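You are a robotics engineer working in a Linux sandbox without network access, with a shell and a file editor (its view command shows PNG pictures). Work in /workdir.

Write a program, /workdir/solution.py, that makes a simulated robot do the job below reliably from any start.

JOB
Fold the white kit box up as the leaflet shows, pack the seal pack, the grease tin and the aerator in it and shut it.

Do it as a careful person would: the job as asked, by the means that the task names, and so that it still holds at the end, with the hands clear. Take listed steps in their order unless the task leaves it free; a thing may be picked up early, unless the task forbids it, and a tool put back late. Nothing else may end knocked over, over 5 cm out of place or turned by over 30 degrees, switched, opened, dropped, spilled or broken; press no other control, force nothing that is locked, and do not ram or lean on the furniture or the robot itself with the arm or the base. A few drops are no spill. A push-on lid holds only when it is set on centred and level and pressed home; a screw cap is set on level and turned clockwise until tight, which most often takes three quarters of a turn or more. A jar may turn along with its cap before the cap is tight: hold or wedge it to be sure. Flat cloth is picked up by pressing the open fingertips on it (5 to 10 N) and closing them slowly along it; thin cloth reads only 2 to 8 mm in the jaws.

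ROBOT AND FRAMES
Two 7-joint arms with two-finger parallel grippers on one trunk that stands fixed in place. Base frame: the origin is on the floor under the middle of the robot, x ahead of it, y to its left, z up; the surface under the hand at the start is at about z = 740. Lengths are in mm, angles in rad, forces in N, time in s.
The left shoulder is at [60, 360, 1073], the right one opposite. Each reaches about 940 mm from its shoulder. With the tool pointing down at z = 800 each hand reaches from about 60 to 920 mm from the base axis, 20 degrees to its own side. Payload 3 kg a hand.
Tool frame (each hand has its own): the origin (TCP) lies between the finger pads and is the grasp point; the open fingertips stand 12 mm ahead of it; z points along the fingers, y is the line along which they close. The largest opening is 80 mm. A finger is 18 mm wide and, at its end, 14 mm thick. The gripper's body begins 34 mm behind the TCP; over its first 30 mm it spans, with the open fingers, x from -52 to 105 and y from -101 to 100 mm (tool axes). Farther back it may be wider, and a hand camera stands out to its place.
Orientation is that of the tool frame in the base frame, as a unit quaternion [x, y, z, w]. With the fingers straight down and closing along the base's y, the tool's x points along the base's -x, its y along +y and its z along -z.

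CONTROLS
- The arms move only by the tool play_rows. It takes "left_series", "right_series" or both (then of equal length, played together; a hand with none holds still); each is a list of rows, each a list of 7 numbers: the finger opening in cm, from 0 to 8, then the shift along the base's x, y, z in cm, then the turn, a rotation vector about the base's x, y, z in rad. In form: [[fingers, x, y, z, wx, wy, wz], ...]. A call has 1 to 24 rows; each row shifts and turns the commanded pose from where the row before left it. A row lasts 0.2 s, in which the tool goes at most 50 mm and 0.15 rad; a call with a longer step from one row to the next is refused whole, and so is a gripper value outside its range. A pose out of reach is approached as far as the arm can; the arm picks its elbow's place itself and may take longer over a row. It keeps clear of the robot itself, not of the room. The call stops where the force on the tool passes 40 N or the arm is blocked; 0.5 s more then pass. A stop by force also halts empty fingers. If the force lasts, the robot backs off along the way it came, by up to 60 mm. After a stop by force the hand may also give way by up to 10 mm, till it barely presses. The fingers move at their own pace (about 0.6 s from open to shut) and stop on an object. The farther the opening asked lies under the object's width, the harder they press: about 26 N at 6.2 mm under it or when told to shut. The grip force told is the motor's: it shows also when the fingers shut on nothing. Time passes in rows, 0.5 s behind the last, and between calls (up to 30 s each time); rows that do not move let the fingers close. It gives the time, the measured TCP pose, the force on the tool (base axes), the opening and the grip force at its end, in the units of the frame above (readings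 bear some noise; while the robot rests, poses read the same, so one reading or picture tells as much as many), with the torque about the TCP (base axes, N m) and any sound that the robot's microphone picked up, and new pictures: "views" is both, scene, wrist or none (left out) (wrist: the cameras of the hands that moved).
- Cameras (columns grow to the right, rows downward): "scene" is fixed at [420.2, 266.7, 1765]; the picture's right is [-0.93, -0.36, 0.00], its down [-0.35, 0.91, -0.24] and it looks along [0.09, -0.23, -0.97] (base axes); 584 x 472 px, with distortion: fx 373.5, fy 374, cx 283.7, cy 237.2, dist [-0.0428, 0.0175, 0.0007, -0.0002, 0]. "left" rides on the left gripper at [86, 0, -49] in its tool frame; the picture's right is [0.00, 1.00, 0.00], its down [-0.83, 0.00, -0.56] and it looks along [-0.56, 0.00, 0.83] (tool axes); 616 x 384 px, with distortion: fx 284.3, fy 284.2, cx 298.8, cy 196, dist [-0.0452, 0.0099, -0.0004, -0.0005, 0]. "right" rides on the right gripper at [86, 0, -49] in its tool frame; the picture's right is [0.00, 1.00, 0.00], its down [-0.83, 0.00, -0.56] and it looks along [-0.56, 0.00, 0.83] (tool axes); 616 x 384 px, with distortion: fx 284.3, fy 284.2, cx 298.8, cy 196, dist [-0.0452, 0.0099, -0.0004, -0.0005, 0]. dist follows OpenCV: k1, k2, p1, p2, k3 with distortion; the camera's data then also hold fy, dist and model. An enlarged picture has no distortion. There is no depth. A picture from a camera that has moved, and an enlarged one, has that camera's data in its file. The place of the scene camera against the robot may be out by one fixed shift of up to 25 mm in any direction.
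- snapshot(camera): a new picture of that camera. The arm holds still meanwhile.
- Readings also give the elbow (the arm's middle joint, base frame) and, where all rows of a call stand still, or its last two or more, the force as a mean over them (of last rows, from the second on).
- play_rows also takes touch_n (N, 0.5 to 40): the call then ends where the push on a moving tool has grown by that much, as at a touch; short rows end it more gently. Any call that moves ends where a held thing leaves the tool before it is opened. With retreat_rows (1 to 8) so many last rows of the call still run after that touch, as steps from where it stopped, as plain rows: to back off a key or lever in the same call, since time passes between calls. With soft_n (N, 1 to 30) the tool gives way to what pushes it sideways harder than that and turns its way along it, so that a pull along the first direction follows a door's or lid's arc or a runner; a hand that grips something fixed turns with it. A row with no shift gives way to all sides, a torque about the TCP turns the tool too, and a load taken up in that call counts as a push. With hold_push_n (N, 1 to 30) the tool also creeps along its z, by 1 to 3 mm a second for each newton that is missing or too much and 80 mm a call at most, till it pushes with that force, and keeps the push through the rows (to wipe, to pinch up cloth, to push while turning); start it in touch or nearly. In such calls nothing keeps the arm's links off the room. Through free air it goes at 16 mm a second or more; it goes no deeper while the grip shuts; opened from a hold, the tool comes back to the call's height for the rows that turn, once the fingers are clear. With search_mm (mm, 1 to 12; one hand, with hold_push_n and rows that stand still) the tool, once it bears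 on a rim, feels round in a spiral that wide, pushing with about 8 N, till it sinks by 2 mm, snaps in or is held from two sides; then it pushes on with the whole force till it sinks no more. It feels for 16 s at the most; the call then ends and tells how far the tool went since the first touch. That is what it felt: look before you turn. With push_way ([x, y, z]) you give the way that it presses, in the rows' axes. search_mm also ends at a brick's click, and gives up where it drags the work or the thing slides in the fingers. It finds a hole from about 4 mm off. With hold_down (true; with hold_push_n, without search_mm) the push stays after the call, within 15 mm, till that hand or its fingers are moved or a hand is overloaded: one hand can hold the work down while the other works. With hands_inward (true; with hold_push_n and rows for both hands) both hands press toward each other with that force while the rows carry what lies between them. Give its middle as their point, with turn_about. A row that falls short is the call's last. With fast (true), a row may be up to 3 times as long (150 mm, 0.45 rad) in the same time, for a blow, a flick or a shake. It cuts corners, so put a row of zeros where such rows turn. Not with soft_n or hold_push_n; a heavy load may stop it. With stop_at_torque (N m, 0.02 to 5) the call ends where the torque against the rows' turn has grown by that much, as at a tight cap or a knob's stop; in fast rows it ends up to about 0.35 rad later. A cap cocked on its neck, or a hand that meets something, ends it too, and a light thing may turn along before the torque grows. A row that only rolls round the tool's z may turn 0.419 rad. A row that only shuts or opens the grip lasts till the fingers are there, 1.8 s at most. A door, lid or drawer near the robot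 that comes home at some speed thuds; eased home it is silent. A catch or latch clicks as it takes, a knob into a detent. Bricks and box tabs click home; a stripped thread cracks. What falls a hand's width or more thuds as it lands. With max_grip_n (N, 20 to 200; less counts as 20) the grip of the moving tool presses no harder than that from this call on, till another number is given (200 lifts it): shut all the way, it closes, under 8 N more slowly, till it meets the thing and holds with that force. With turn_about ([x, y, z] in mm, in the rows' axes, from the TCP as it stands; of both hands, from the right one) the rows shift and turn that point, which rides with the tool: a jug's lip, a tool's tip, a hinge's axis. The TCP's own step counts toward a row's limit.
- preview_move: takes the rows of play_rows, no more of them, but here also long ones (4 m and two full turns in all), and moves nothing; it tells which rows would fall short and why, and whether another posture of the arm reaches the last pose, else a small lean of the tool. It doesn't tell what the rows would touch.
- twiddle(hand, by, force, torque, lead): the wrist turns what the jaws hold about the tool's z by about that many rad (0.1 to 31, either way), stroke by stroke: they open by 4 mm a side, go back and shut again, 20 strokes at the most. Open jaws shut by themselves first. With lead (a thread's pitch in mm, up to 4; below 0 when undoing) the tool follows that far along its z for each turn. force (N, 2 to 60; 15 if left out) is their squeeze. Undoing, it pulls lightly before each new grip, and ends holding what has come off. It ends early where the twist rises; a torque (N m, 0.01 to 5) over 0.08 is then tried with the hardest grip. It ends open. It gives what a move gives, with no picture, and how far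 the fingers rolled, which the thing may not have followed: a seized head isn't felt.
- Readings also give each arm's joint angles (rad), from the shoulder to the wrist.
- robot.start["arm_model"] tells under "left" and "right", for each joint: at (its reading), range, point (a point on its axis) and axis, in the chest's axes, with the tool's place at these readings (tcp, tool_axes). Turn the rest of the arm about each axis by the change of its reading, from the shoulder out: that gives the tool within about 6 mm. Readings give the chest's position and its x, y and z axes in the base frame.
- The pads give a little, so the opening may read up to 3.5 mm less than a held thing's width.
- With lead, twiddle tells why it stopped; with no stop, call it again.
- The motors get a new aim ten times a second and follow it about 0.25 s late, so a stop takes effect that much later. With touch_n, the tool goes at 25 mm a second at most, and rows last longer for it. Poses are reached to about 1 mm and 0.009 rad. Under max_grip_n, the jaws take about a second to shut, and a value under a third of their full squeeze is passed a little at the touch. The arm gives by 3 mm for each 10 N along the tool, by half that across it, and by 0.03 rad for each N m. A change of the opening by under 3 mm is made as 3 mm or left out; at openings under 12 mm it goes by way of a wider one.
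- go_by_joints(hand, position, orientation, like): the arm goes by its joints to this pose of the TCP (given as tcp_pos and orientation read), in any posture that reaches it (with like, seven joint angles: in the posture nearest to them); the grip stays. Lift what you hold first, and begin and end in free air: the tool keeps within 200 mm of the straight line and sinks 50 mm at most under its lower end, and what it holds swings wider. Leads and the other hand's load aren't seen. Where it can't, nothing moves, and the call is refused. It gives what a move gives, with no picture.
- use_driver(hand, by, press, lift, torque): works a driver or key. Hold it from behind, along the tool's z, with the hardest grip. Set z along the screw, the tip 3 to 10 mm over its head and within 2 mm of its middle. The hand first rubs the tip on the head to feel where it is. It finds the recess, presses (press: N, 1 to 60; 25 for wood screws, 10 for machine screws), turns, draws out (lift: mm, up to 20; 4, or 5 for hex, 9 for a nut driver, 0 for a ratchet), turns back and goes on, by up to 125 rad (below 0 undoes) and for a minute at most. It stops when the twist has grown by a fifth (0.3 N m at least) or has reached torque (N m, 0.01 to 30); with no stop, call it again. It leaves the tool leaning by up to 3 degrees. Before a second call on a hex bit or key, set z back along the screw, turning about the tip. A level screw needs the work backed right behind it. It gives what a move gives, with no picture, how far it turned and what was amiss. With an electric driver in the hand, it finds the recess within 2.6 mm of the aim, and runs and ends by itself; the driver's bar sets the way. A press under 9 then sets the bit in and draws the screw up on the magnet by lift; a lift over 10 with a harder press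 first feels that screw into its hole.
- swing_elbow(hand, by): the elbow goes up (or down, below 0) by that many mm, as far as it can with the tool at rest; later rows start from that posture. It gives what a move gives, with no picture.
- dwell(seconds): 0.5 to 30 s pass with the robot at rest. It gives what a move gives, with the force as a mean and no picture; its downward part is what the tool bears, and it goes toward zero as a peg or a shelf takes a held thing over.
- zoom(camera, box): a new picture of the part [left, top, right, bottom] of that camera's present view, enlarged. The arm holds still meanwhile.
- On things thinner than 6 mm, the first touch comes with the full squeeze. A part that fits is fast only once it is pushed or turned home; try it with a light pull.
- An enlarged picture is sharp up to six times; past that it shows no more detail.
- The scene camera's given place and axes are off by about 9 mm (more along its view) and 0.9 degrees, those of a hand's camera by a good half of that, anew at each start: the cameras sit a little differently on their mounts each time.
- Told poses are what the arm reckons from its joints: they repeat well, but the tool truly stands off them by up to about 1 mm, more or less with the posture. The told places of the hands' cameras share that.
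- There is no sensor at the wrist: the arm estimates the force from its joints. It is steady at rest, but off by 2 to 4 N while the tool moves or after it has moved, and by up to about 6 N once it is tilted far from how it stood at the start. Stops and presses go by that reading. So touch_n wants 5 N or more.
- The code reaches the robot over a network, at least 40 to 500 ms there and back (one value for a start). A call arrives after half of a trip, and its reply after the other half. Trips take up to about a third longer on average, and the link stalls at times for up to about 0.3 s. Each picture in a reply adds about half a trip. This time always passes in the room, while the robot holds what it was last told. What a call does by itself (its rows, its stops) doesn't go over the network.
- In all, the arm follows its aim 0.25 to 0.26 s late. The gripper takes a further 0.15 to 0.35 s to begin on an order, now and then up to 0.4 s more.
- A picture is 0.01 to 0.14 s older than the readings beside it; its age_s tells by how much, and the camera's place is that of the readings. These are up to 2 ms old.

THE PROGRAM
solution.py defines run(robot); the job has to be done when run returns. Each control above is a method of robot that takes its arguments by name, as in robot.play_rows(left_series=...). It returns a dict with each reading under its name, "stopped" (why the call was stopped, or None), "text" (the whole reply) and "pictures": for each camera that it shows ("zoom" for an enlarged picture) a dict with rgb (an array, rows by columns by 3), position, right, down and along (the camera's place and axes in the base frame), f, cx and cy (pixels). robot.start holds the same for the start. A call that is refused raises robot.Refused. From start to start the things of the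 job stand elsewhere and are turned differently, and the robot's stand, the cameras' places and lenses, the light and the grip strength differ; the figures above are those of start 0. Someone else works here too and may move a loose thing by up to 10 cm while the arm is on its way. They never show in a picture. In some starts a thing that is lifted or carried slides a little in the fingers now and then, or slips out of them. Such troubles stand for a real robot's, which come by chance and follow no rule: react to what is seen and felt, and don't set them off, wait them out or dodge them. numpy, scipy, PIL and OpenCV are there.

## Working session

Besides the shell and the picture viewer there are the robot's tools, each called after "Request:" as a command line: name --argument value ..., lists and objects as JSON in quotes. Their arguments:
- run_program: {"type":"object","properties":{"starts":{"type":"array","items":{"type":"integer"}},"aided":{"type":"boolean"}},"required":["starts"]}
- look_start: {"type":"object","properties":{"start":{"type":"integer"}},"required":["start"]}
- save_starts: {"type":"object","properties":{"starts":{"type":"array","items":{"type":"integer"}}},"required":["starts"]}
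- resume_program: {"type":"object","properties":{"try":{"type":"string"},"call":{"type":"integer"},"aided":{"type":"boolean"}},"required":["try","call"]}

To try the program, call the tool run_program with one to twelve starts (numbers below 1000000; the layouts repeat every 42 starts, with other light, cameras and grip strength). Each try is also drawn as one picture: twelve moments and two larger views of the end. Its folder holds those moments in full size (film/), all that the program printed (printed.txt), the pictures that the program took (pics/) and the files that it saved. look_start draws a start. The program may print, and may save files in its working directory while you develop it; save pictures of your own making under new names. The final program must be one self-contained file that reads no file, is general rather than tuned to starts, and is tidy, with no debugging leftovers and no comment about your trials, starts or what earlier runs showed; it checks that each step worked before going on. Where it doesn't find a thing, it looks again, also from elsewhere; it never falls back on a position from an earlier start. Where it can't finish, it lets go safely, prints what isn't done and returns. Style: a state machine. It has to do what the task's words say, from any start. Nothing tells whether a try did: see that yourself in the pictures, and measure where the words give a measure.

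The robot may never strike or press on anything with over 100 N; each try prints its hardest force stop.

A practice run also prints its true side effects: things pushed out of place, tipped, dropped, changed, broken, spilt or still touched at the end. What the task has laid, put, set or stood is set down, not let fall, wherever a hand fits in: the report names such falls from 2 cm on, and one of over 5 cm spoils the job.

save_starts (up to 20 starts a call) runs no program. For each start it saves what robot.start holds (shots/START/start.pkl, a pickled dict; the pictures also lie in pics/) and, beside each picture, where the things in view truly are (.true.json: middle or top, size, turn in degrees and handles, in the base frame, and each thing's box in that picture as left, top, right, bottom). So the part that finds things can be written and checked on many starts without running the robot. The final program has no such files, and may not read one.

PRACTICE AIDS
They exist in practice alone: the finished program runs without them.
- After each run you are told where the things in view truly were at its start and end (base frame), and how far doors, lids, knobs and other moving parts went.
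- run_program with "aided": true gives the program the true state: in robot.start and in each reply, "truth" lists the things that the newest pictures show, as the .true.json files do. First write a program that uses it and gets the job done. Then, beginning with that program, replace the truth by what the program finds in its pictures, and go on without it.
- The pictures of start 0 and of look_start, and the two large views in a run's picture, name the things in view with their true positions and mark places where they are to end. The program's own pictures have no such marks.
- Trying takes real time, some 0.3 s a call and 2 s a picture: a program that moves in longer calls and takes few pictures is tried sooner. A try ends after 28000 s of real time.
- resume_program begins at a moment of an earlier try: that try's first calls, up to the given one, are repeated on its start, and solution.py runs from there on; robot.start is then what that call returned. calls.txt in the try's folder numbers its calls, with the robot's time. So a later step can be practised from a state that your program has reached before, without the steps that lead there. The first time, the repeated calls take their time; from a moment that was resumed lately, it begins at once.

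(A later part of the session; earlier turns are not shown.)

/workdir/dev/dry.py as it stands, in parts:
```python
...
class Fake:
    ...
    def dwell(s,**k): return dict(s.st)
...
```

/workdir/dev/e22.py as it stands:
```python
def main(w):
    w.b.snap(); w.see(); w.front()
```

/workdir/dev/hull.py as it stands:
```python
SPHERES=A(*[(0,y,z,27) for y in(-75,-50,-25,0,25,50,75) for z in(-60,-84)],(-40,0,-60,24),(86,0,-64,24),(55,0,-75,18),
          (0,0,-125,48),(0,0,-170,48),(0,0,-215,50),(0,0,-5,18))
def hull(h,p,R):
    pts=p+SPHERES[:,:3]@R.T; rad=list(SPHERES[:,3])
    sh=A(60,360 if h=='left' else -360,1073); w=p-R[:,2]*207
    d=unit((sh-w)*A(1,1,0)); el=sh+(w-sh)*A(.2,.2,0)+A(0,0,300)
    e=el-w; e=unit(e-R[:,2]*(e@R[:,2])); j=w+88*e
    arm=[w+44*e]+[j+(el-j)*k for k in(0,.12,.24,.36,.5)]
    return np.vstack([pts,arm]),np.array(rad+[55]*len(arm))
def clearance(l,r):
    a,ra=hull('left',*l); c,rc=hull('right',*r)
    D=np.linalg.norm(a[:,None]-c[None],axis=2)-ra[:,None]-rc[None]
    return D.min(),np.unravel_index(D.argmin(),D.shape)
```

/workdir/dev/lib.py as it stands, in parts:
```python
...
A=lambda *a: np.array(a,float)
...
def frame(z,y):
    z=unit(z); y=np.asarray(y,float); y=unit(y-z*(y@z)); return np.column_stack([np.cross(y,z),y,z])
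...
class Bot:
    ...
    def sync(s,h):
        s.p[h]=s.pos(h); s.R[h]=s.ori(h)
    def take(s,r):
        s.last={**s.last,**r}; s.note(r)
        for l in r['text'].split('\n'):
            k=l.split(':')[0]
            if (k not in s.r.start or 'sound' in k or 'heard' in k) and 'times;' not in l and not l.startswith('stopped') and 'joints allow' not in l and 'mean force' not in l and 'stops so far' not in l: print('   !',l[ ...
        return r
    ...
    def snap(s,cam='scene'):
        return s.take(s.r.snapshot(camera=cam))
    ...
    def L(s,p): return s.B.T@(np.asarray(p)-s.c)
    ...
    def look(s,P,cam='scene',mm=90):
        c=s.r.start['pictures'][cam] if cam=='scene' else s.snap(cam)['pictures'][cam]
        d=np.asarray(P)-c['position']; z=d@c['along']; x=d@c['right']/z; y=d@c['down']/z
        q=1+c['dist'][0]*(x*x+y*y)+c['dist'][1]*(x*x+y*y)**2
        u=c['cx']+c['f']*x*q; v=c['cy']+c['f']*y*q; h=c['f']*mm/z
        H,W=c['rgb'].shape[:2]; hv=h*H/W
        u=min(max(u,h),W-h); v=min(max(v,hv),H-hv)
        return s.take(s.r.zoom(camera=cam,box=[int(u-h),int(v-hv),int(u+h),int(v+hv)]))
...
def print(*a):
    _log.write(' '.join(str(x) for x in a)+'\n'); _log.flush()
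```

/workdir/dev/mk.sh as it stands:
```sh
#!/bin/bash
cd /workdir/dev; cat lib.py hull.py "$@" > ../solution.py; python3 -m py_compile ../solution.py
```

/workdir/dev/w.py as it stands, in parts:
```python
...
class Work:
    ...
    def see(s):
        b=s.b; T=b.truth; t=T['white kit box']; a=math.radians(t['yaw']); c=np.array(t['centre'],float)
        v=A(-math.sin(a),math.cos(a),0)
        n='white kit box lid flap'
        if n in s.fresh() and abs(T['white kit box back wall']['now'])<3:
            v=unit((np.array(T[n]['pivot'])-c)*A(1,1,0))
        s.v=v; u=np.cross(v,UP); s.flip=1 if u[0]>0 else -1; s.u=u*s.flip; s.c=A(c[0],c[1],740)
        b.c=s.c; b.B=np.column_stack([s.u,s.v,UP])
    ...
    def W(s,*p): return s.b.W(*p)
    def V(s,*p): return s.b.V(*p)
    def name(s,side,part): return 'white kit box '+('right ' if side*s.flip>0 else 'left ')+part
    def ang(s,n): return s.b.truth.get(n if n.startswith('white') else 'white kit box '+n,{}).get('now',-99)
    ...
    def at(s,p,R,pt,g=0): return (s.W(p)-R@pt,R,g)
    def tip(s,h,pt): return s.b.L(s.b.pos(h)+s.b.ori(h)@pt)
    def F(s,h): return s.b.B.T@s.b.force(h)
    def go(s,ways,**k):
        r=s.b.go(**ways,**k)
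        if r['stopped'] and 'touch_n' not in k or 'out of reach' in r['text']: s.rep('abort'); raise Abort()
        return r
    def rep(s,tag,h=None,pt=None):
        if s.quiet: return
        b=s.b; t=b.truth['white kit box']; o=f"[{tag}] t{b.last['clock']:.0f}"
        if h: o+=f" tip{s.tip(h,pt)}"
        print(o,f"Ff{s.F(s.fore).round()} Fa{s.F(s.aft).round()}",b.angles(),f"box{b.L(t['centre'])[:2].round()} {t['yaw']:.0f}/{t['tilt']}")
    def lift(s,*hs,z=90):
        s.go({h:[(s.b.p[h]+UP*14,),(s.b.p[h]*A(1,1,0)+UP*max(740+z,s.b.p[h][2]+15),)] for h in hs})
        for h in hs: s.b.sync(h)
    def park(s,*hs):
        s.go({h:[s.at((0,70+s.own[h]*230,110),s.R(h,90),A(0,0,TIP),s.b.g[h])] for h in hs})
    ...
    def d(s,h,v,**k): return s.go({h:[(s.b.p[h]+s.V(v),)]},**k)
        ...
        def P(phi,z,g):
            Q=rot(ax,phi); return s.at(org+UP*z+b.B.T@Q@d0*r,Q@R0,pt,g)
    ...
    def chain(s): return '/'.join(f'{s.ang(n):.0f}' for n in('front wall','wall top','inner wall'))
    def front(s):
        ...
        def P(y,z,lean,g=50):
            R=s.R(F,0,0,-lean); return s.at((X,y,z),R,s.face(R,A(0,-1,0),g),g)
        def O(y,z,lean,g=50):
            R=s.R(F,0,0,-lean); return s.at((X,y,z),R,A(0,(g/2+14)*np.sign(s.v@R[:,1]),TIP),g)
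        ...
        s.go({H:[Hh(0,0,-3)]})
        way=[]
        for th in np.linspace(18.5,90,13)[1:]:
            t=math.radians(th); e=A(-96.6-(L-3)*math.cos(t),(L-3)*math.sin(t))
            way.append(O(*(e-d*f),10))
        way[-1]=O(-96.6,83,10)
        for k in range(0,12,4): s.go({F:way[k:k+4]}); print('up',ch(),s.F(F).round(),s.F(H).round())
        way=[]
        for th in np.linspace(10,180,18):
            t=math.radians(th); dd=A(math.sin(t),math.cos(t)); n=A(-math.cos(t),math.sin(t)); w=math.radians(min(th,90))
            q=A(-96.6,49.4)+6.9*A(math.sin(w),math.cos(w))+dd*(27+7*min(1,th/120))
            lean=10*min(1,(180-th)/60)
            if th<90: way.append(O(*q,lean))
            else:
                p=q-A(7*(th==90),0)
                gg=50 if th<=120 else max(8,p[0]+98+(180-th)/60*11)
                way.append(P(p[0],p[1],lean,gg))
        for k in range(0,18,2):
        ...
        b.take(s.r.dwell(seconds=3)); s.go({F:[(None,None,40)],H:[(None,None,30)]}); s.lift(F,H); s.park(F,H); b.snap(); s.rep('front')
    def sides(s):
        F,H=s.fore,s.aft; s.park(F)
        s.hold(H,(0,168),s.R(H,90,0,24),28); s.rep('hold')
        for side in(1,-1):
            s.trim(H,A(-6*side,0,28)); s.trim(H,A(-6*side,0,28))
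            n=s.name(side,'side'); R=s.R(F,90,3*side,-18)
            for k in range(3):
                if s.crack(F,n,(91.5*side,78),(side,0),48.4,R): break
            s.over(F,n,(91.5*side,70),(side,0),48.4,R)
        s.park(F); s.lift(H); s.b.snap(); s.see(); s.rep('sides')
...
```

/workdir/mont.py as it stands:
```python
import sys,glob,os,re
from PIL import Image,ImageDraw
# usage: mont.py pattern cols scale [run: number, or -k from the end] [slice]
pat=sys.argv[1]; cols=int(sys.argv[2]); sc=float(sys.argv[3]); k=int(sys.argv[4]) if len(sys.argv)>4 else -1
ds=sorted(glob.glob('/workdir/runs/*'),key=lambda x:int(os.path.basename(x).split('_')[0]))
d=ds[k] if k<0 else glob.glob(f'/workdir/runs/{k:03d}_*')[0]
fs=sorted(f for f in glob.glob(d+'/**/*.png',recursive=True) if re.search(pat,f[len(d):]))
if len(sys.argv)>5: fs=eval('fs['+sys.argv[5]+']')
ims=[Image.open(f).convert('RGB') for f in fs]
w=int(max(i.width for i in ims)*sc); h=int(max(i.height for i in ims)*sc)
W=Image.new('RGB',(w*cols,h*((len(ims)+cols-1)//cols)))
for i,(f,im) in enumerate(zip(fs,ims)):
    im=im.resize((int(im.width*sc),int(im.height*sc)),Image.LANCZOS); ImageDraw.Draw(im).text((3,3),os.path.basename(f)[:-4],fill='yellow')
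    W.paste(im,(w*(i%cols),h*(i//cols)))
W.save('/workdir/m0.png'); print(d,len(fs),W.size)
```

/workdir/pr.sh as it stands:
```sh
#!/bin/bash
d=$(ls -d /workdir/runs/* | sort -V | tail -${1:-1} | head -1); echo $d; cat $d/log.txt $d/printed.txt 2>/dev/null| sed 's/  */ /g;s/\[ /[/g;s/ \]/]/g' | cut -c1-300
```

Request:
resume_program --try "045_start24" --call 135 --aided true

```text
start 24: the program ran to its end; ended at 298 s after 12 calls; force stops 0; side effects: kit box right side is still touched; picture: runs/048_start24/film.png
truly, at the start (base frame, mm): white kit box middle [580.0, 10.0, 741.0], turned 176.0 degrees; seal pack middle [757.0, 238.0, 750.0], turned 52.0 degrees; white kit box inside top [580.0, 8.0, 743.0], turned 176.0 degrees; grease tin middle [816.0, 340.0, 750.0], turned -145.0 degrees; aerator middle [653.0, -572.0, 749.0], turned 133.0 degrees; white kit box left lid wing middle [667.0, -237.0, 741.0], turned to 0.0 degrees (shut 90.0, open 0.0); white kit box lid middle [561.0, -226.0, 741.0], turned to 0.0 degrees (shut 90.0, open 0.0); white kit box inner wall middle [594.0, 184.0, 741.0], turned to 0.0 degrees (shut 90.0, open 0.0); white kit box wall top middle [591.0, 157.0, 741.0], turned to -0.0 degrees (shut 90.0, open 0.0); white kit box lid flap middle [553.0, -336.0, 741.0], turned to 0.0 degrees (shut 90.0, open 0.0); white kit box front wall middle [589.0, 130.0, 741.0], turned to -0.0 degrees (shut 90.0, open 0.0); white kit box back wall middle [570.0, -111.0, 741.0], turned to -0.0 degrees (shut 90.0, open 0.0); white kit box right front ear middle [474.0, 141.0, 741.0], turned to -0.0 degrees (shut 90.0, open 0.0); white kit box left back ear middle [686.0, -119.0, 741.0], turned to 0.0 degrees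 (shut 90.0, open 0.0); white kit box right lid wing middle [456.0, -221.0, 741.0], turned to 0.0 degrees (shut 90.0, open 0.0); white kit box left front ear middle [705.0, 123.0, 741.0], turned to -0.0 degrees (shut 90.0, open 0.0)
truly, at the end (base frame, mm): white kit box middle [556.0, 43.0, 742.0], turned 178.0 degrees; seal pack middle [757.0, 238.0, 750.0], turned 52.0 degrees; white kit box inside top [556.0, 41.0, 743.0], turned 178.0 degrees; grease tin middle [816.0, 340.0, 750.0], turned -145.0 degrees; aerator middle [653.0, -572.0, 749.0], turned 133.0 degrees; white kit box right side middle [465.0, 47.0, 766.0], turned to 90.2 degrees (shut 90.0, open 0.0); white kit box right back ear middle [488.0, -52.0, 765.0], turned to 79.6 degrees (shut 90.0, open 0.0); white kit box left side middle [648.0, 39.0, 766.0], turned to 88.3 degrees (shut 90.0, open 0.0); white kit box wall top middle [560.0, 137.0, 791.0], turned to 70.1 degrees (shut 90.0, open 0.0); white kit box inner wall middle [560.0, 132.0, 768.0], turned to 105.9 degrees (shut 90.0, open 0.0); white kit box front wall middle [560.0, 140.0, 766.0], turned to 89.6 degrees (shut 90.0, open 0.0); white kit box back wall middle [552.0, -78.0, 742.0], turned to 0.0 degrees (shut 90.0, open 0.0); white kit box left back ear middle [618.0, -57.0, 766.0], turned to 79.6 degrees (shut 90.0, open 0.0); white kit box right lid wing middle [441.0, -192.0, 742.0], turned to 0.1 degrees (shut 90.0, open 0.0); white kit box lid middle [547.0, -193.0, 741.0], turned to 0.0 degrees (shut 90.0, open 0.0); white kit box left lid wing middle [653.0, -200.0, 742.0], turned to 0.1 degrees (shut 90.0, open 0.0)
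truly, parts that move: white kit box left lid wing turns from 90 (shut) to 0 (open) degrees: 0 at the start, 0 to 0.1 on the way, 0.1 at the end; white kit box lid turns from 90 (shut) to 0 (open) degrees: 0 at the start, 0 to 0 on the way, 0 at the end; white kit box inner wall turns from 90 (shut) to 0 (open) degrees: 0 at the start, 0 to 108.2 on the way, 105.9 at the end; white kit box wall top turns from 90 (shut) to 0 (open) degrees: -0 at the start, -0 to 70.6 on the way, 70.1 at the end; white kit box lid flap turns from 90 (shut) to 0 (open) degrees: 0 at the start, 0 to 0 on the way, 0 at the end; white kit box front wall turns from 90 (shut) to 0 (open) degrees: -0 at the start, -0 to 89.7 on the way, 89.6 at the end; white kit box back wall turns from 90 (shut) to 0 (open) degrees: -0 at the start, -0 to -0 on the way, 0 at the end; white kit box right front ear turns from 90 (shut) to 0 (open) degrees: -0 at the start, -0 to 89.6 on the way, 89.6 at the end
```

```bash
cd /workdir; ./pr.sh;  python3 mont.py 'pics/.*(left|zoom)' 2 0.9 -1 '-2:'
```

```text
/workdir/runs/048_start24
up 90/70/108 24.2 0.0 [-0. 0. 0.] [-52.4 -91. 78.] 90.1 89.6 [0.9 -90.1 28.]
58 90/70/108 0.0 28.8 [-0. -1. 0.] [-20.7 -92.8 58.1] 90.1 89.6 [0.9 -89.1 28.]
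52 90/70/107 0.0 28.7 [-0. -1. 3.] [-20.6 -92.5 52.3] 90.1 89.6 [0.9 -89.1 28.]
49 90/70/107 0.0 28.6 [-2. -2. 8.] [-20.6 -92.5 52.] 90.1 89.6 [0.9 -89.1 28.]
46 90/70/107 0.0 28.4 [-4. -3. 15.] [-20.6 -92.4 51.8] 90.0 89.6 [0.9 -89.1 28.]
43 90/71/106 0.0 28.2 [-6. -5. 23.] [-20.5 -92.6 51.7] 89.9 89.6 [0.9 -89.1 28.]
70 90/70/107 0.0 28.9 [0. -0. 0.] [-20.4 -92.3 69.7] 90.1 89.6 [0.9 -89.1 28.]
dwell 90/70/106 0.0 28.3 [0. -0. 0.] [-20.5 -92.4 69.8] 90.2 89.6 [0.9 -89.1 28.]
end 90/70/106 80.0 0.1 [-1. -1. 0.] [69.5 -50.5 70.3] 90.1 89.6 [0.9 -89.1 28.]
 ! taken
/workdir/runs/048_start24 2 (1108, 346)
```

View /workdir/m0.png

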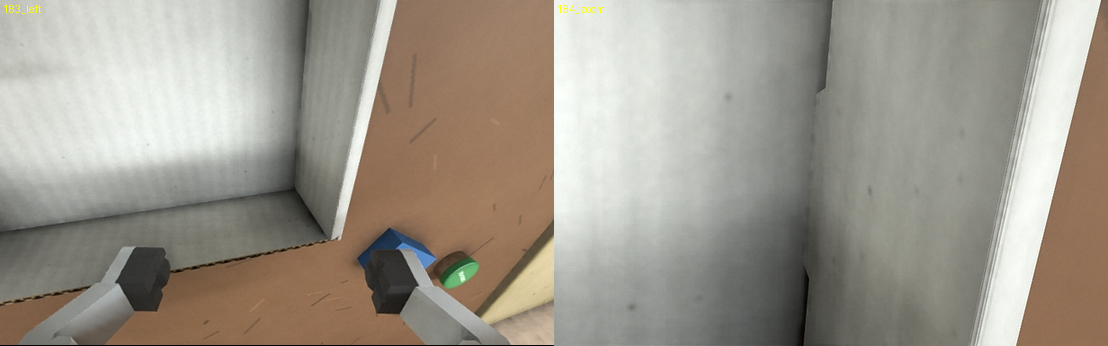

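```bash
cd /workdir/dev; python3 - <<'E'
s=open('w.py').read()
i=s.index('        way=[]\n        for th in np.linspace(10,180,18)'); j=s.index('    def sides(s):')
new='''        way=[]
        for th in np.linspace(10,150,15):
            t=math.radians(th); dd=A(math.sin(t),math.cos(t)); w=math.radians(min(th,90)*0.85)
            q=A(-96.6,49.4)+6.9*A(math.sin(w),math.cos(w))+dd*(28+13*min(1,th/140))
            lean=10*min(1,(150-th)/50)
            if th<90: way.append(O(*q,lean))
            else:
                p=q-A(7*(th==90),0)
                way.append(P(p[0],p[1],lean,min(50,p[0]+98+(150-th)/4)))
        st=lambda t: print(t,ch(),s.F(F).round(),s.F(H).round(),b.last[F+'_finger_gap'],b.last[F+'_finger_force'],s.tip(F,A(0,0,TIP)).round(1),[round(s.ang(s.name(k,n))) for k in(-1,1) for n in('side','front ear')])
        for k in range(0,15,3):
            s.go({F:way[k:k+3]},step=3.5); st('roll')
        for g,z in((25,13),(21.5,14),(18,16),(15,18),(12,20),(8,21),(0,21)):
            s.go({F:[P(-98.5+max(g,9.5),z,0,max(g,9.5))[:2]+(g,)]}); b.take(s.r.dwell(seconds=0.5)); st('pinch')
        s.d(F,(0,0,-8),step=2); st('down')
        s.go({F:[(None,None,26)]}); st('open')
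        s.go({H:[(None,None,30)]}); s.lift(F,H); s.park(F,H); b.snap(); s.rep('front')
'''
open('w.py','w').write(s[:i]+new+s[j:])
E
./mk.sh w.py e22.py; python3 dry.py 24 15
```

```text
call 15 clear 9 6 (0, 14) [532.  96. 782.] [485. -32. 765.]
call 16 clear 4 5 (0, 14) [532.  98. 769.] [485. -32. 765.]
calls 28
```

Request:
resume_program --try "042_start24" --call 104 --aided true

```text
start 24: the program ran to its end; ended at 292 s after 37 calls; force stops 0; side effects: none; picture: runs/049_start24/film.png
truly, at the start (base frame, mm): white kit box middle [580.0, 10.0, 741.0], turned 176.0 degrees; seal pack middle [757.0, 238.0, 750.0], turned 52.0 degrees; white kit box inside top [580.0, 8.0, 743.0], turned 176.0 degrees; grease tin middle [816.0, 340.0, 750.0], turned -145.0 degrees; aerator middle [653.0, -572.0, 749.0], turned 133.0 degrees; white kit box left lid wing middle [667.0, -237.0, 741.0], turned to 0.0 degrees (shut 90.0, open 0.0); white kit box lid middle [561.0, -226.0, 741.0], turned to 0.0 degrees (shut 90.0, open 0.0); white kit box inner wall middle [594.0, 184.0, 741.0], turned to 0.0 degrees (shut 90.0, open 0.0); white kit box wall top middle [591.0, 157.0, 741.0], turned to -0.0 degrees (shut 90.0, open 0.0); white kit box lid flap middle [553.0, -336.0, 741.0], turned to 0.0 degrees (shut 90.0, open 0.0); white kit box front wall middle [589.0, 130.0, 741.0], turned to -0.0 degrees (shut 90.0, open 0.0); white kit box back wall middle [570.0, -111.0, 741.0], turned to -0.0 degrees (shut 90.0, open 0.0); white kit box right front ear middle [474.0, 141.0, 741.0], turned to -0.0 degrees (shut 90.0, open 0.0); white kit box left back ear middle [686.0, -119.0, 741.0], turned to 0.0 degrees (shut 90.0, open 0.0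); white kit box right lid wing middle [456.0, -221.0, 741.0], turned to 0.0 degrees (shut 90.0, open 0.0); white kit box left front ear middle [705.0, 123.0, 741.0], turned to -0.0 degrees (shut 90.0, open 0.0)
truly, at the end (base frame, mm): white kit box middle [556.0, 44.0, 742.0], turned 178.0 degrees; seal pack middle [757.0, 238.0, 750.0], turned 52.0 degrees; white kit box inside top [556.0, 42.0, 743.0], turned 178.0 degrees; grease tin middle [816.0, 340.0, 750.0], turned -145.0 degrees; aerator middle [653.0, -572.0, 749.0], turned 133.0 degrees; white kit box wall top middle [560.0, 137.0, 790.0], turned to 75.9 degrees (shut 90.0, open 0.0); white kit box front wall middle [560.0, 141.0, 766.0], turned to 89.6 degrees (shut 90.0, open 0.0); white kit box inner wall middle [560.0, 133.0, 768.0], turned to 103.0 degrees (shut 90.0, open 0.0); white kit box lid flap middle [543.0, -303.0, 742.0], turned to 0.0 degrees (shut 90.0, open 0.0); white kit box left front ear middle [623.0, 135.0, 766.0], turned to 89.6 degrees (shut 90.0, open 0.0); white kit box lid middle [547.0, -192.0, 741.0], turned to 0.0 degrees (shut 90.0, open 0.0); white kit box left lid wing middle [653.0, -200.0, 742.0], turned to 0.1 degrees (shut 90.0, open 0.0); white kit box right lid wing middle [441.0, -191.0, 742.0], turned to 0.1 degrees (shut 90.0, open 0.0); white kit box left side middle [648.0, 40.0, 766.0], turned to 88.5 degrees (shut 90.0, open 0.0); white kit box right side middle [465.0, 47.0, 766.0], turned to 90.0 degrees (shut 90.0, open 0.0); white kit box back wall middle [552.0, -77.0, 742.0], turned to -0.0 degrees (shut 90.0, open 0.0)
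truly, parts that move: white kit box left lid wing turns from 90 (shut) to 0 (open) degrees: 0 at the start, 0 to 0.1 on the way, 0.1 at the end; white kit box lid turns from 90 (shut) to 0 (open) degrees: 0 at the start, 0 to 1 on the way, 0 at the end; white kit box inner wall turns from 90 (shut) to 0 (open) degrees: 0 at the start, 0 to 108.1 on the way, 103 at the end; white kit box wall top turns from 90 (shut) to 0 (open) degrees: -0 at the start, -0 to 97.5 on the way, 75.9 at the end; white kit box lid flap turns from 90 (shut) to 0 (open) degrees: 0 at the start, 0 to 0 on the way, 0 at the end; white kit box front wall turns from 90 (shut) to 0 (open) degrees: -0 at the start, -0 to 91.3 on the way, 89.6 at the end; white kit box back wall turns from 90 (shut) to 0 (open) degrees: -0 at the start, -1.3 to 1.3 on the way, -0 at the end; white kit box right front ear turns from 90 (shut) to 0 (open) degrees: -0 at the start, -0 to 108.1 on the way, 89.6 at the end
```

```bash
cd /workdir; ./pr.sh | tail -n +9
```

```text
up 84/10/6 [-1. -3. 3.] [-4. 5. 11.]
roll 91/17/11 [1. -7. 0.] [-2. 5. 10.] 49.7 0.0 [-54.5 -117.9 75.9] [90, 92, 79, 92]
roll 91/41/13 [1. -7. 2.] [-3. 8. 9.] 49.5 0.0 [-54.1 -102.4 65.2] [90, 108, 79, 98]
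roll 91/60/26 [0. -5. 7.] [-2. 7. 7.] 49.9 0.0 [-53.7 -85.8 50.3] [90, 108, 84, 100]
roll 90/71/48 [-1. -1. 5.] [-3. 5. 6.] 50.4 0.0 [-54.6 -78.7 30.3] [90, 90, 87, 94]
roll 90/97/50 [-0. 1. 4.] [-3. 4. 7.] 29.9 1.2 [-54.9 -82.6 17.2] [90, 90, 90, 90]
pinch 90/98/57 [-1. -1. 6.] [-2. 4. 7.] 25.1 2.0 [-54.4 -84.6 14.8] [90, 90, 90, 90]
pinch 89/96/63 [0. -0. 3.] [-4. 2. 7.] 22.5 6.6 [-55.1 -87.5 14.6] [90, 90, 90, 90]
pinch 89/91/70 [1. 1. -2.] [-3. 2. 7.] 20.7 16.6 [-54.6 -88.4 16.4] [90, 90, 89, 90]
pinch 89/83/82 [-0. -1. -2.] [-3. 0. 8.] 18.2 19.2 [-54.5 -90.2 18.1] [90, 90, 89, 90]
pinch 89/76/94 [1. -1. -3.] [-2. 2. 8.] 15.0 19.2 [-54.5 -91.3 19.9] [90, 90, 88, 90]
pinch 90/72/108 [1. -3. -4.] [-1. 4. 8.] 9.4 12.0 [-54.7 -93.7 20.2] [90, 90, 88, 90]
pinch 90/72/108 [0. -1. -1.] [-1. 3. 7.] 9.2 38.9 [-54.7 -93.8 20.1] [90, 90, 88, 90]
down 90/73/107 [-2. -3. 9.] [1. 3. 6.] 9.2 39.2 [-54.7 -93.2 16.3] [90, 90, 88, 90]
open 90/75/104 [-0. -1. 1.] [0. 2. 6.] 26.2 0.1 [-54.9 -93.3 16.4] [90, 90, 88, 90]
[front] t292 Ff[-1. -0. -0.] Fa[-2. -0. 3.] wt=76 iw=103 fw=90 lfe=90 rfe=90 rbe=80 rs=90 lbe=80 ls=88 box[-2. -1.] 178/0
```

```bash
cd /workdir/dev; cat > e23.py <<'E'
def main(w):
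    b=w.b; F,H=w.fore,w.aft
    def st(t): print(t,w.chain(),w.F(F).round(),w.tip(F,A(0,0,TIP)),w.ang(w.name(1,'side')),[k for k in b.last if k not in w.r.start],b.last['text'].split('\n')[-1][:80])
    R=w.R(F,0); pt=A(0,0,TIP); print(list(b.last))
    w.go({F:[w.at((0,-93,z),R,pt) for z in(90,64)]}); b.sync(F)
    for z in(53,50,47,44,70):
        w.go({F:[w.at((0,-93,z),R,pt)]},step=4); st(z)
    b.take(w.r.dwell(seconds=10)); st('dwell')
    w.go({F:[w.at((70,-50,70),w.R(F,0,0,15),pt,80)]},views='both'); st('end')
    b.look(w.W(45,-88,5),'left',45)
E
./mk.sh w.py e23.py; tail -1 ../runs/049_start24/calls.txt
```

```text
141 292.1 s snapshot
```

Request:
resume_program --try "049_start24" --call 141 --aided true

```text
start 24: the program crashed; ended at 292 s after 0 calls; force stops 0; side effects: none; picture: runs/050_start24/film.png
truly, at the start (base frame, mm): white kit box middle [580.0, 10.0, 741.0], turned 176.0 degrees; seal pack middle [757.0, 238.0, 750.0], turned 52.0 degrees; white kit box inside top [580.0, 8.0, 743.0], turned 176.0 degrees; grease tin middle [816.0, 340.0, 750.0], turned -145.0 degrees; aerator middle [653.0, -572.0, 749.0], turned 133.0 degrees; white kit box left lid wing middle [667.0, -237.0, 741.0], turned to 0.0 degrees (shut 90.0, open 0.0); white kit box lid middle [561.0, -226.0, 741.0], turned to 0.0 degrees (shut 90.0, open 0.0); white kit box inner wall middle [594.0, 184.0, 741.0], turned to 0.0 degrees (shut 90.0, open 0.0); white kit box wall top middle [591.0, 157.0, 741.0], turned to -0.0 degrees (shut 90.0, open 0.0); white kit box lid flap middle [553.0, -336.0, 741.0], turned to 0.0 degrees (shut 90.0, open 0.0); white kit box front wall middle [589.0, 130.0, 741.0], turned to -0.0 degrees (shut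 90.0, open 0.0); white kit box back wall middle [570.0, -111.0, 741.0], turned to -0.0 degrees (shut 90.0, open 0.0); white kit box right front ear middle [474.0, 141.0, 741.0], turned to -0.0 degrees (shut 90.0, open 0.0); white kit box left back ear middle [686.0, -119.0, 741.0], turned to 0.0 degrees (shut 90.0, open 0.0); white kit box right lid wing middle [456.0, -221.0, 741.0], turned to 0.0 degrees (shut 90.0, open 0.0); white kit box left front ear middle [705.0, 123.0, 741.0], turned to -0.0 degrees (shut 90.0, open 0.0)
truly, at the end (base frame, mm): white kit box middle [556.0, 44.0, 742.0], turned 178.0 degrees; seal pack middle [757.0, 238.0, 750.0], turned 52.0 degrees; white kit box inside top [556.0, 42.0, 743.0], turned 178.0 degrees; grease tin middle [816.0, 340.0, 750.0], turned -145.0 degrees; aerator middle [653.0, -572.0, 749.0], turned 133.0 degrees; white kit box wall top middle [560.0, 137.0, 790.0], turned to 75.9 degrees (shut 90.0, open 0.0); white kit box front wall middle [560.0, 141.0, 766.0], turned to 89.6 degrees (shut 90.0, open 0.0); white kit box inner wall middle [560.0, 133.0, 768.0], turned to 103.0 degrees (shut 90.0, open 0.0); white kit box lid flap middle [543.0, -303.0, 742.0], turned to 0.0 degrees (shut 90.0, open 0.0); white kit box left front ear middle [623.0, 135.0, 766.0], turned to 89.6 degrees (shut 90.0, open 0.0); white kit box right front ear middle [497.0, 140.0, 766.0], turned to 89.6 degrees (shut 90.0, open 0.0); white kit box lid middle [547.0, -192.0, 741.0], turned to 0.0 degrees (shut 90.0, open 0.0); white kit box left lid wing middle [653.0, -200.0, 742.0], turned to 0.1 degrees (shut 90.0, open 0.0); white kit box right lid wing middle [441.0, -191.0, 742.0], turned to 0.1 degrees (shut 90.0, open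 0.0); white kit box left side middle [648.0, 40.0, 766.0], turned to 88.5 degrees (shut 90.0, open 0.0); white kit box right side middle [465.0, 47.0, 766.0], turned to 90.0 degrees (shut 90.0, open 0.0)
truly, parts that move: white kit box left lid wing turns from 90 (shut) to 0 (open) degrees: 0 at the start, 0 to 0.1 on the way, 0.1 at the end; white kit box lid turns from 90 (shut) to 0 (open) degrees: 0 at the start, 0 to 1 on the way, 0 at the end; white kit box inner wall turns from 90 (shut) to 0 (open) degrees: 0 at the start, 0 to 108.1 on the way, 103 at the end; white kit box wall top turns from 90 (shut) to 0 (open) degrees: -0 at the start, -0 to 97.5 on the way, 75.9 at the end; white kit box lid flap turns from 90 (shut) to 0 (open) degrees: 0 at the start, 0 to 0 on the way, 0 at the end; white kit box front wall turns from 90 (shut) to 0 (open) degrees: -0 at the start, -0 to 91.3 on the way, 89.6 at the end; white kit box back wall turns from 90 (shut) to 0 (open) degrees: -0 at the start, -1.3 to 1.3 on the way, -0 at the end; white kit box right front ear turns from 90 (shut) to 0 (open) degrees: -0 at the start, -0 to 108.1 on the way, 89.6 at the end
Traceback (most recent call last):
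  File "solution.py", line 304, in run
    w=Work(robot)
  File "solution.py", line 131, in __init__
    s.b=Bot(robot); s.r=robot; s.see()
                               ~~~~~^^
  File "solution.py", line 138, in see
    if n in s.fresh() and abs(T['white kit box back wall']['now'])<3:
                              ~^^^^^^^^^^^^^^^^^^^^^^^^^^^
KeyError: 'white kit box back wall'
```

```bash
cd /workdir; ./pr.sh;  python3 mont.py 'pics/.*(left|zoom)' 2 0.9 -1 '-2:'
```

```text
/workdir/runs/050_start24
Traceback (most recent call last):
 File "solution.py", line 304, in run
 w=Work(robot)
 File "solution.py", line 131, in __init__
 s.b=Bot(robot); s.r=robot; s.see()
 ~~~~~^^
 File "solution.py", line 138, in see
 if n in s.fresh() and abs(T['white kit box back wall']['now'])<3:
 ~^^^^^^^^^^^^^^^^^^^^^^^^^^^
KeyError: 'white kit box back wall'Traceback (most recent call last):
  File "/workdir/mont.py", line 10, in <module>
    w=int(max(i.width for i in ims)*sc); h=int(max(i.height for i in ims)*sc)
          ~~~^^^^^^^^^^^^^^^^^^^^^^
ValueError: max() iterable argument is empty
```

```bash
cd /workdir/dev; sed -i "s/        if n in s.fresh() and abs(T\['white kit box back wall'\]\['now'\])<3:/        if n in s.fresh():/" w.py; ./mk.sh w.py e23.py; python3 dry.py 24 0
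```

```text
calls 7
```

Request:
resume_program --try "049_start24" --call 141 --aided true

```text
start 24: the program ran to its end; ended at 316 s after 10 calls; force stops 0; side effects: none; picture: runs/051_start24/film.png
truly, at the start (base frame, mm): white kit box middle [580.0, 10.0, 741.0], turned 176.0 degrees; seal pack middle [757.0, 238.0, 750.0], turned 52.0 degrees; white kit box inside top [580.0, 8.0, 743.0], turned 176.0 degrees; grease tin middle [816.0, 340.0, 750.0], turned -145.0 degrees; aerator middle [653.0, -572.0, 749.0], turned 133.0 degrees; white kit box left lid wing middle [667.0, -237.0, 741.0], turned to 0.0 degrees (shut 90.0, open 0.0); white kit box lid middle [561.0, -226.0, 741.0], turned to 0.0 degrees (shut 90.0, open 0.0); white kit box inner wall middle [594.0, 184.0, 741.0], turned to 0.0 degrees (shut 90.0, open 0.0); white kit box wall top middle [591.0, 157.0, 741.0], turned to -0.0 degrees (shut 90.0, open 0.0); white kit box lid flap middle [553.0, -336.0, 741.0], turned to 0.0 degrees (shut 90.0, open 0.0); white kit box front wall middle [589.0, 130.0, 741.0], turned to -0.0 degrees (shut 90.0, open 0.0); white kit box back wall middle [570.0, -111.0, 741.0], turned to -0.0 degrees (shut 90.0, open 0.0); white kit box right front ear middle [474.0, 141.0, 741.0], turned to -0.0 degrees (shut 90.0, open 0.0); white kit box left back ear middle [686.0, -119.0, 741.0], turned to 0.0 degrees (shut 90.0, open 0.0); white kit box right lid wing middle [456.0, -221.0, 741.0], turned to 0.0 degrees (shut 90.0, open 0.0); white kit box left front ear middle [705.0, 123.0, 741.0], turned to -0.0 degrees (shut 90.0, open 0.0)
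truly, at the end (base frame, mm): white kit box middle [556.0, 44.0, 742.0], turned 178.0 degrees; seal pack middle [757.0, 238.0, 750.0], turned 52.0 degrees; white kit box inside top [556.0, 42.0, 743.0], turned 178.0 degrees; grease tin middle [816.0, 340.0, 750.0], turned -145.0 degrees; aerator middle [653.0, -572.0, 749.0], turned 133.0 degrees; white kit box left side middle [648.0, 40.0, 766.0], turned to 88.8 degrees (shut 90.0, open 0.0); white kit box wall top middle [560.0, 137.0, 790.0], turned to 81.0 degrees (shut 90.0, open 0.0); white kit box inner wall middle [560.0, 133.0, 767.0], turned to 98.0 degrees (shut 90.0, open 0.0); white kit box front wall middle [560.0, 141.0, 766.0], turned to 89.5 degrees (shut 90.0, open 0.0); white kit box lid flap middle [543.0, -303.0, 742.0], turned to 0.0 degrees (shut 90.0, open 0.0); white kit box lid middle [547.0, -192.0, 741.0], turned to 0.0 degrees (shut 90.0, open 0.0); white kit box left back ear middle [618.0, -57.0, 766.0], turned to 79.6 degrees (shut 90.0, open 0.0); white kit box left lid wing middle [653.0, -200.0, 742.0], turned to 0.1 degrees (shut 90.0, open 0.0); white kit box right lid wing middle [441.0, -191.0, 742.0], turned to 0.1 degrees (shut 90.0, open 0.0); white kit box right side middle [465.0, 47.0, 766.0], turned to 89.6 degrees (shut 90.0, open 0.0); white kit box back wall middle [552.0, -77.0, 742.0], turned to -0.0 degrees (shut 90.0, open 0.0)
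truly, parts that move: white kit box left lid wing turns from 90 (shut) to 0 (open) degrees: 0 at the start, 0 to 0.1 on the way, 0.1 at the end; white kit box lid turns from 90 (shut) to 0 (open) degrees: 0 at the start, 0 to 0 on the way, 0 at the end; white kit box inner wall turns from 90 (shut) to 0 (open) degrees: 0 at the start, 0 to 103 on the way, 98 at the end; white kit box wall top turns from 90 (shut) to 0 (open) degrees: -0 at the start, -0 to 81 on the way, 81 at the end; white kit box lid flap turns from 90 (shut) to 0 (open) degrees: 0 at the start, 0 to 0 on the way, 0 at the end; white kit box front wall turns from 90 (shut) to 0 (open) degrees: -0 at the start, -0 to 89.6 on the way, 89.5 at the end; white kit box back wall turns from 90 (shut) to 0 (open) degrees: -0 at the start, -0 to -0 on the way, -0 at the end; white kit box right front ear turns from 90 (shut) to 0 (open) degrees: -0 at the start, -0 to -0 on the way, -0 at the end
```

```bash
cd /workdir; ./pr.sh;  python3 mont.py 'pics/.*(left|zoom)' 2 0.9 -1 '-2:'
```

```text
/workdir/runs/051_start24
['stopped', 'text', 'clock', 'left_tcp_pos', 'left_orientation', 'left_contact_force', 'left_torque', 'left_finger_gap', 'left_finger_force', 'left_joint angles', 'left_elbow', 'right_tcp_pos', 'right_orientation', 'right_contact_force', 'right_torque', 'right_finger_gap', 'right_finger_force', 'rig
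53 90/76/103 [0. -1. 2.] [-0.6 -92.6 52.9] 88.5 ["left joints allow a turn about the tool's z of"] chest axes: [[1.0, 0.0, 0.0001], [0.0, 1.0, 0.0001], [-0.0001, -0.0001, 1.0]]
50 90/79/100 [-1. -1. 4.] [-0.3 -92.9 51.1] 88.7 ["left joints allow a turn about the tool's z of"] chest axes: [[1.0, 0.0, 0.0001], [0.0, 1.0, 0.0], [-0.0001, 0.0, 1.0]]
 ! heard: click, click
47 90/81/98 [-2. -2. 10.] [-0.3 -92.8 50.7] 88.7 ["left joints allow a turn about the tool's z of", 'heard'] heard: click, click
44 90/81/98 [-5. -1. 15.] [-0.1 -92.7 50.6] 88.8 ["left joints allow a turn about the tool's z of", 'heard'] chest axes: [[1.0, 0.0, 0.0004], [0.0, 1.0, 0.0], [-0.0004, 0.0, 1.0]]
70 90/81/98 [-0. -0. -1.] [-0.4 -93.5 70.3] 88.8 ["left joints allow a turn about the tool's z of", 'heard'] chest axes: [[1.0, 0.0, 0.0], [0.0, 1.0, 0.0], [0.0, 0.0, 1.0]]
dwell 90/81/98 [-0. -0. -1.] [-0.5 -93.5 70.1] 88.8 ["left joints allow a turn about the tool's z of", 'heard', 'left_mean force', 'right_mean force'] chest axes: [[1.0, 0.0, 0.0], [0.0, 1.0, 0.0], [0.0, 0.0, 1.0]]
end 90/81/98 [-0. 0. 0.] [70.1 -49.7 70.1] 88.8 ["left joints allow a turn about the tool's z of", 'heard', 'left_mean force', 'right_mean force'] chest axes: [[1.0, -0.0002, 0.0], [0.0002, 1.0, 0.0001], [0.0, -0.0001, 1.0]]
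/workdir/runs/051_start24 2 (1108, 346)
```

```bash
cd /workdir/dev; python3 - <<'E'
s=open('w.py').read()
s=s.replace('''        s.go({H:[(None,None,30)]}); s.lift(F,H); s.park(F,H); b.snap(); s.rep('front')
''','''        s.go({H:[(None,None,30)]}); s.lift(F,H); s.park(H); R=s.R(F,0)
        s.go({F:[s.at((0,-93,z),R,pt) for z in(90,64)]}); b.sync(F)
        s.go({F:[s.at((0,-93,44),R,pt)]},step=4); st('press'); s.lift(F); b.snap(); s.see(); s.rep('front')
    def lidst(s): return ' '.join(f'{k}{s.ang(n):.0f}' for k,n in(('b','back wall'),('l','lid'),('f','lid flap'),('wn',s.name(-1,'lid wing')),('wf',s.name(1,'lid wing'))))+f" F{s.F(s.fore).round()} A{s.F(s.aft).round()} g{s.b.last[s.aft+'_finger_gap']}"
    def back(s):
        b=s.b; F,H=s.fore,s.aft; pt=A(0,0,TIP)
        def Hf(t,g=0,dz=0):
            a=math.radians(t); y,z=4.8,28
            return s.at((0,-98+y*math.cos(a)-z*math.sin(a),y*math.sin(a)+z*math.cos(a)+dz),s.R(F,0,0,-t),pt,g)
        def Fl(t,be,g,r=252,ph=0,rf=21):
            a=math.radians(t); o=A(0,-98+194.6*math.cos(a)-1.4*math.sin(a),194.6*math.sin(a)+1.4*math.cos(a)); c=math.radians(t+be); e=c+math.radians(ph)
            return s.at(o+(r-rf)*A(0,math.cos(c),math.sin(c))+rf*A(0,math.cos(e),math.sin(e)),s.R(H,0,0,90-t-be-ph),pt,g)
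        s.Fl=Fl; s.Hf=Hf
        s.go({F:[Hf(0,40,50)]}); b.sync(F); s.go({F:[Hf(0,40)]},step=15); s.go({F:[Hf(0,0)]}); print('grip',b.last[F+'_finger_gap'])
        s.go({H:[s.at((0,400,140),s.R(H,45,0,30),pt,80),Fl(22,-3,80,300)]}); b.sync(H)
        s.go({F:[Hf(t) for t in np.linspace(0,22,7)[1:]]},views='both'); print('tilt',s.lidst(),b.L(b.truth['white kit box lid flap']['pivot']),b.truth['white kit box']['tilt'])
        s.go({H:[Fl(22,-3,80)]},step=20); s.go({H:[Fl(22,-3,0)]}); print('got',s.lidst())
        ts=np.linspace(22,0,8)[1:]
        s.go({F:[Hf(t) for t in ts],H:[Fl(t,(22-t)*1.3,0,252.5) for t in ts]}); print('level',s.lidst())
        s.d(F,(0,0,-2))
        for a,c in((29,60),(60,92)):
            s.go({H:[Fl(0,t,0,252.5) for t in np.linspace(a,c,7)[1:]]}); print('up',s.lidst())
        b.take(s.r.dwell(seconds=6))
        s.go({H:[Fl(0,t,0,252.5) for t in np.linspace(92,58,7)[1:]]}); print('back',s.lidst())
        s.go({H:[Fl(0,58,80)]}); s.go({H:[Fl(0,58,80,310)]},views='both'); b.sync(H); print('rest',s.lidst())
    def wing(s,side,be=54,top=108,gam=25,hold=8):
        b=s.b; H=s.aft; a=math.radians(be); d=A(0,math.cos(a),math.sin(a)); n=A(0,-math.sin(a),math.cos(a)); c,sn=math.cos(math.radians(gam)),math.sin(math.radians(gam))
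        def P(ph,g,back=0):
            t=math.radians(ph); e=A(side,0,0)*math.cos(t)+n*math.sin(t); z=-(d*c+e*sn); x=-e*c+d*sn
            R=frame(s.V(z),np.cross(s.V(z),s.V(x)))
            return s.at(A(87*side,96.6,1.4)+d*196+e*23-z*back,R,A(0,0,TIP),g)
        s.go({H:[s.at(A(0,96.6,0)+d*320,s.R(H,90,0,90-be),A(0,0,TIP),80),P(0,80,90)]}); b.sync(H)
        s.go({H:[P(0,80)]},step=20,views='both'); print('at wing',s.lidst()); s.go({H:[P(0,0)]}); print('got',s.lidst())
        ph=np.linspace(0,top,19)
        for k in(1,7,13): s.go({H:[P(t,0) for t in ph[k:k+6]]}); print('tw',s.lidst())
        b.take(s.r.dwell(seconds=hold)); r=top*0.6
        s.go({H:[P(t,0) for t in np.linspace(top,r,8)[1:]]}); s.go({H:[P(r,24)]}); s.go({H:[P(r,24,90)]},step=20,views='scene'); print('rest',s.lidst())
    def flap(s,be=50,top=100,hold=8):
        b=s.b; H=s.aft; Fl=s.Fl; a=math.radians(be)
        s.go({H:[s.at((0,96.6+320*math.cos(a),320*math.sin(a)),s.R(H,60,0,90-be),A(0,0,TIP),80),Fl(0,be+4,80,305)]}); b.sync(H)
        s.go({H:[Fl(0,be+4,80)]},step=20); s.go({H:[Fl(0,be+4,0)]}); print('got',s.lidst())
        ph=np.linspace(0,top,19)
        for k in(1,7,13): s.go({H:[Fl(0,be,0,252.5,t) for t in ph[k:k+6]]}); print('tw',s.lidst())
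        b.take(s.r.dwell(seconds=hold)); r=top*0.6
        s.go({H:[Fl(0,be,0,252.5,t) for t in np.linspace(top,r,8)[1:]]}); s.go({H:[Fl(0,be,40,252.5,r)]}); s.go({H:[Fl(0,be,40,301,r,70)]},step=20,views='scene'); print('rest',s.lidst())
''')
open('w.py','w').write(s)
E
cat > e24.py <<'E'
def main(w):
    w.lift(w.fore); w.b.snap(); w.see(); w.back(); w.wing(1); w.wing(-1); w.flap(); w.b.snap()
E
./mk.sh w.py e24.py; python3 dry.py 24 15; cat ../runs/051_start24/calls.txt | tail -5
```

```text
calls 43
147 302.4 s play_rows
148 313.2 s dwell
149 314.7 s play_rows
150 315.3 s snapshot
151 315.8 s zoom
```

Request:
resume_program --try "051_start24" --call 148 --aided true

```text
start 24: the program ran to its end; ended at 385 s after 29 calls; force stops 0; side effects: kit box front is still touched; kit box inner is still touched; picture: runs/052_start24/film.png
truly, at the start (base frame, mm): white kit box middle [580.0, 10.0, 741.0], turned 176.0 degrees; seal pack middle [757.0, 238.0, 750.0], turned 52.0 degrees; white kit box inside top [580.0, 8.0, 743.0], turned 176.0 degrees; grease tin middle [816.0, 340.0, 750.0], turned -145.0 degrees; aerator middle [653.0, -572.0, 749.0], turned 133.0 degrees; white kit box left lid wing middle [667.0, -237.0, 741.0], turned to 0.0 degrees (shut 90.0, open 0.0); white kit box lid middle [561.0, -226.0, 741.0], turned to 0.0 degrees (shut 90.0, open 0.0); white kit box inner wall middle [594.0, 184.0, 741.0], turned to 0.0 degrees (shut 90.0, open 0.0); white kit box wall top middle [591.0, 157.0, 741.0], turned to -0.0 degrees (shut 90.0, open 0.0); white kit box lid flap middle [553.0, -336.0, 741.0], turned to 0.0 degrees (shut 90.0, open 0.0); white kit box front wall middle [589.0, 130.0, 741.0], turned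 to -0.0 degrees (shut 90.0, open 0.0); white kit box back wall middle [570.0, -111.0, 741.0], turned to -0.0 degrees (shut 90.0, open 0.0); white kit box right front ear middle [474.0, 141.0, 741.0], turned to -0.0 degrees (shut 90.0, open 0.0); white kit box left back ear middle [686.0, -119.0, 741.0], turned to 0.0 degrees (shut 90.0, open 0.0); white kit box right lid wing middle [456.0, -221.0, 741.0], turned to 0.0 degrees (shut 90.0, open 0.0); white kit box left front ear middle [705.0, 123.0, 741.0], turned to -0.0 degrees (shut 90.0, open 0.0)
truly, at the end (base frame, mm): white kit box middle [557.0, 43.0, 742.0], turned 178.0 degrees; seal pack middle [757.0, 238.0, 750.0], turned 52.0 degrees; white kit box inside top [557.0, 42.0, 743.0], turned 178.0 degrees; grease tin middle [816.0, 340.0, 750.0], turned -145.0 degrees; aerator middle [653.0, -572.0, 749.0], turned 133.0 degrees; white kit box wall top middle [560.0, 137.0, 790.0], turned to 77.8 degrees (shut 90.0, open 0.0); white kit box inner wall middle [560.0, 134.0, 767.0], turned to 102.5 degrees (shut 90.0, open 0.0); white kit box front wall middle [560.0, 140.0, 766.0], turned to 89.7 degrees (shut 90.0, open 0.0); white kit box right front ear middle [497.0, 139.0, 766.0], turned to 89.6 degrees (shut 90.0, open 0.0); white kit box left front ear middle [623.0, 135.0, 766.0], turned to 89.6 degrees (shut 90.0, open 0.0); white kit box right side middle [465.0, 46.0, 766.0], turned to 88.8 degrees (shut 90.0, open 0.0); white kit box left side middle [649.0, 41.0, 766.0], turned to 88.8 degrees (shut 90.0, open 0.0); white kit box right lid wing middle [445.0, -167.0, 817.0], turned to 0.1 degrees (shut 90.0, open 0.0); white kit box lid flap middle [549.0, -250.0, 889.0], turned to 0.1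 degrees (shut 90.0, open 0.0); white kit box right back ear middle [489.0, -53.0, 766.0], turned to 79.7 degrees (shut 90.0, open 0.0); white kit box left back ear middle [620.0, -57.0, 766.0], turned to 79.7 degrees (shut 90.0, open 0.0)
truly, parts that move: white kit box left lid wing turns from 90 (shut) to 0 (open) degrees: 0 at the start, 0 to 0.1 on the way, 0.1 at the end; white kit box lid turns from 90 (shut) to 0 (open) degrees: 0 at the start, -1.7 to 72.1 on the way, 27.8 at the end; white kit box inner wall turns from 90 (shut) to 0 (open) degrees: 0 at the start, 0 to 103 on the way, 102.5 at the end; white kit box wall top turns from 90 (shut) to 0 (open) degrees: -0 at the start, -0 to 82.9 on the way, 77.8 at the end; white kit box lid flap turns from 90 (shut) to 0 (open) degrees: 0 at the start, -12.9 to 0.1 on the way, 0.1 at the end; white kit box front wall turns from 90 (shut) to 0 (open) degrees: -0 at the start, -0 to 90.5 on the way, 89.7 at the end; white kit box back wall turns from 90 (shut) to 0 (open) degrees: -0 at the start, -0 to -0 on the way, -0 at the end; white kit box right front ear turns from 90 (shut) to 0 (open) degrees: -0 at the start, -0 to 89.6 on the way, 89.6 at the end
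```

```bash
cd /workdir; ./pr.sh;  python3 mont.py 'pics/.*scene' 4 0.6 -1 '-8:'
```

```text
/workdir/runs/052_start24
 ! taken
grip 9.4
tilt b-0 l-2 f0 wn0 wf0 F[-0. 1. 1.] A[2. 6. 2.] g80.0 [2.1 304.1 140.] 21
got b-0 l-1 f-1 wn0 wf0 F[0. 1. 0.] A[1. 7. 4.] g2.8
level b-0 l14 f-2 wn0 wf0 F[0. -2. 0.] A[0. 8. 2.] g2.8
up b-0 l42 f-7 wn0 wf0 F[1. -2. 4.] A[-2. 5. 0.] g2.8
up b-0 l72 f-13 wn0 wf0 F[1. -3. 6.] A[-2. 3. -0.] g2.8
back b-0 l36 f-6 wn0 wf0 F[-0. -1. 5.] A[-1. 2. 1.] g2.8
rest b-0 l28 f0 wn0 wf0 F[-0. -2. 5.] A[-0. 3. 2.] g79.8
at wing b-0 l28 f0 wn0 wf0 F[0. -2. 5.] A[2. 7. 2.] g79.8
got b-0 l28 f0 wn0 wf0 F[1. -2. 5.] A[2. 6. 2.] g0.0
tw b-0 l28 f0 wn0 wf0 F[0. -1. 4.] A[2. 4. 1.] g0.0
tw b-0 l28 f0 wn0 wf0 F[1. -1. 5.] A[0. 0. 1.] g0.0
tw b-0 l28 f0 wn0 wf0 F[-0. -2. 5.] A[-1. 2. 2.] g0.0
rest b-0 l28 f0 wn0 wf0 F[-0. -2. 5.] A[0. 1. 1.] g23.9
 ! right hand out of reach, approached as far as the arm can: row 18 (row 18: joint 4, 7 at its end (1 is at the shoulder); short by 5.0 mm and 0.035 rad)
[abort] t384 Ff[0. -2. 7.] Fa[-3. 3. 3.] wt=78 iw=102 fw=90 lid=28 rs=89 ls=89 rbe=80 lbe=80 rfe=90 lfe=90 box[1. 1.] 178/0
ABORT
/workdir/runs/052_start24 5 (1400, 566)
```

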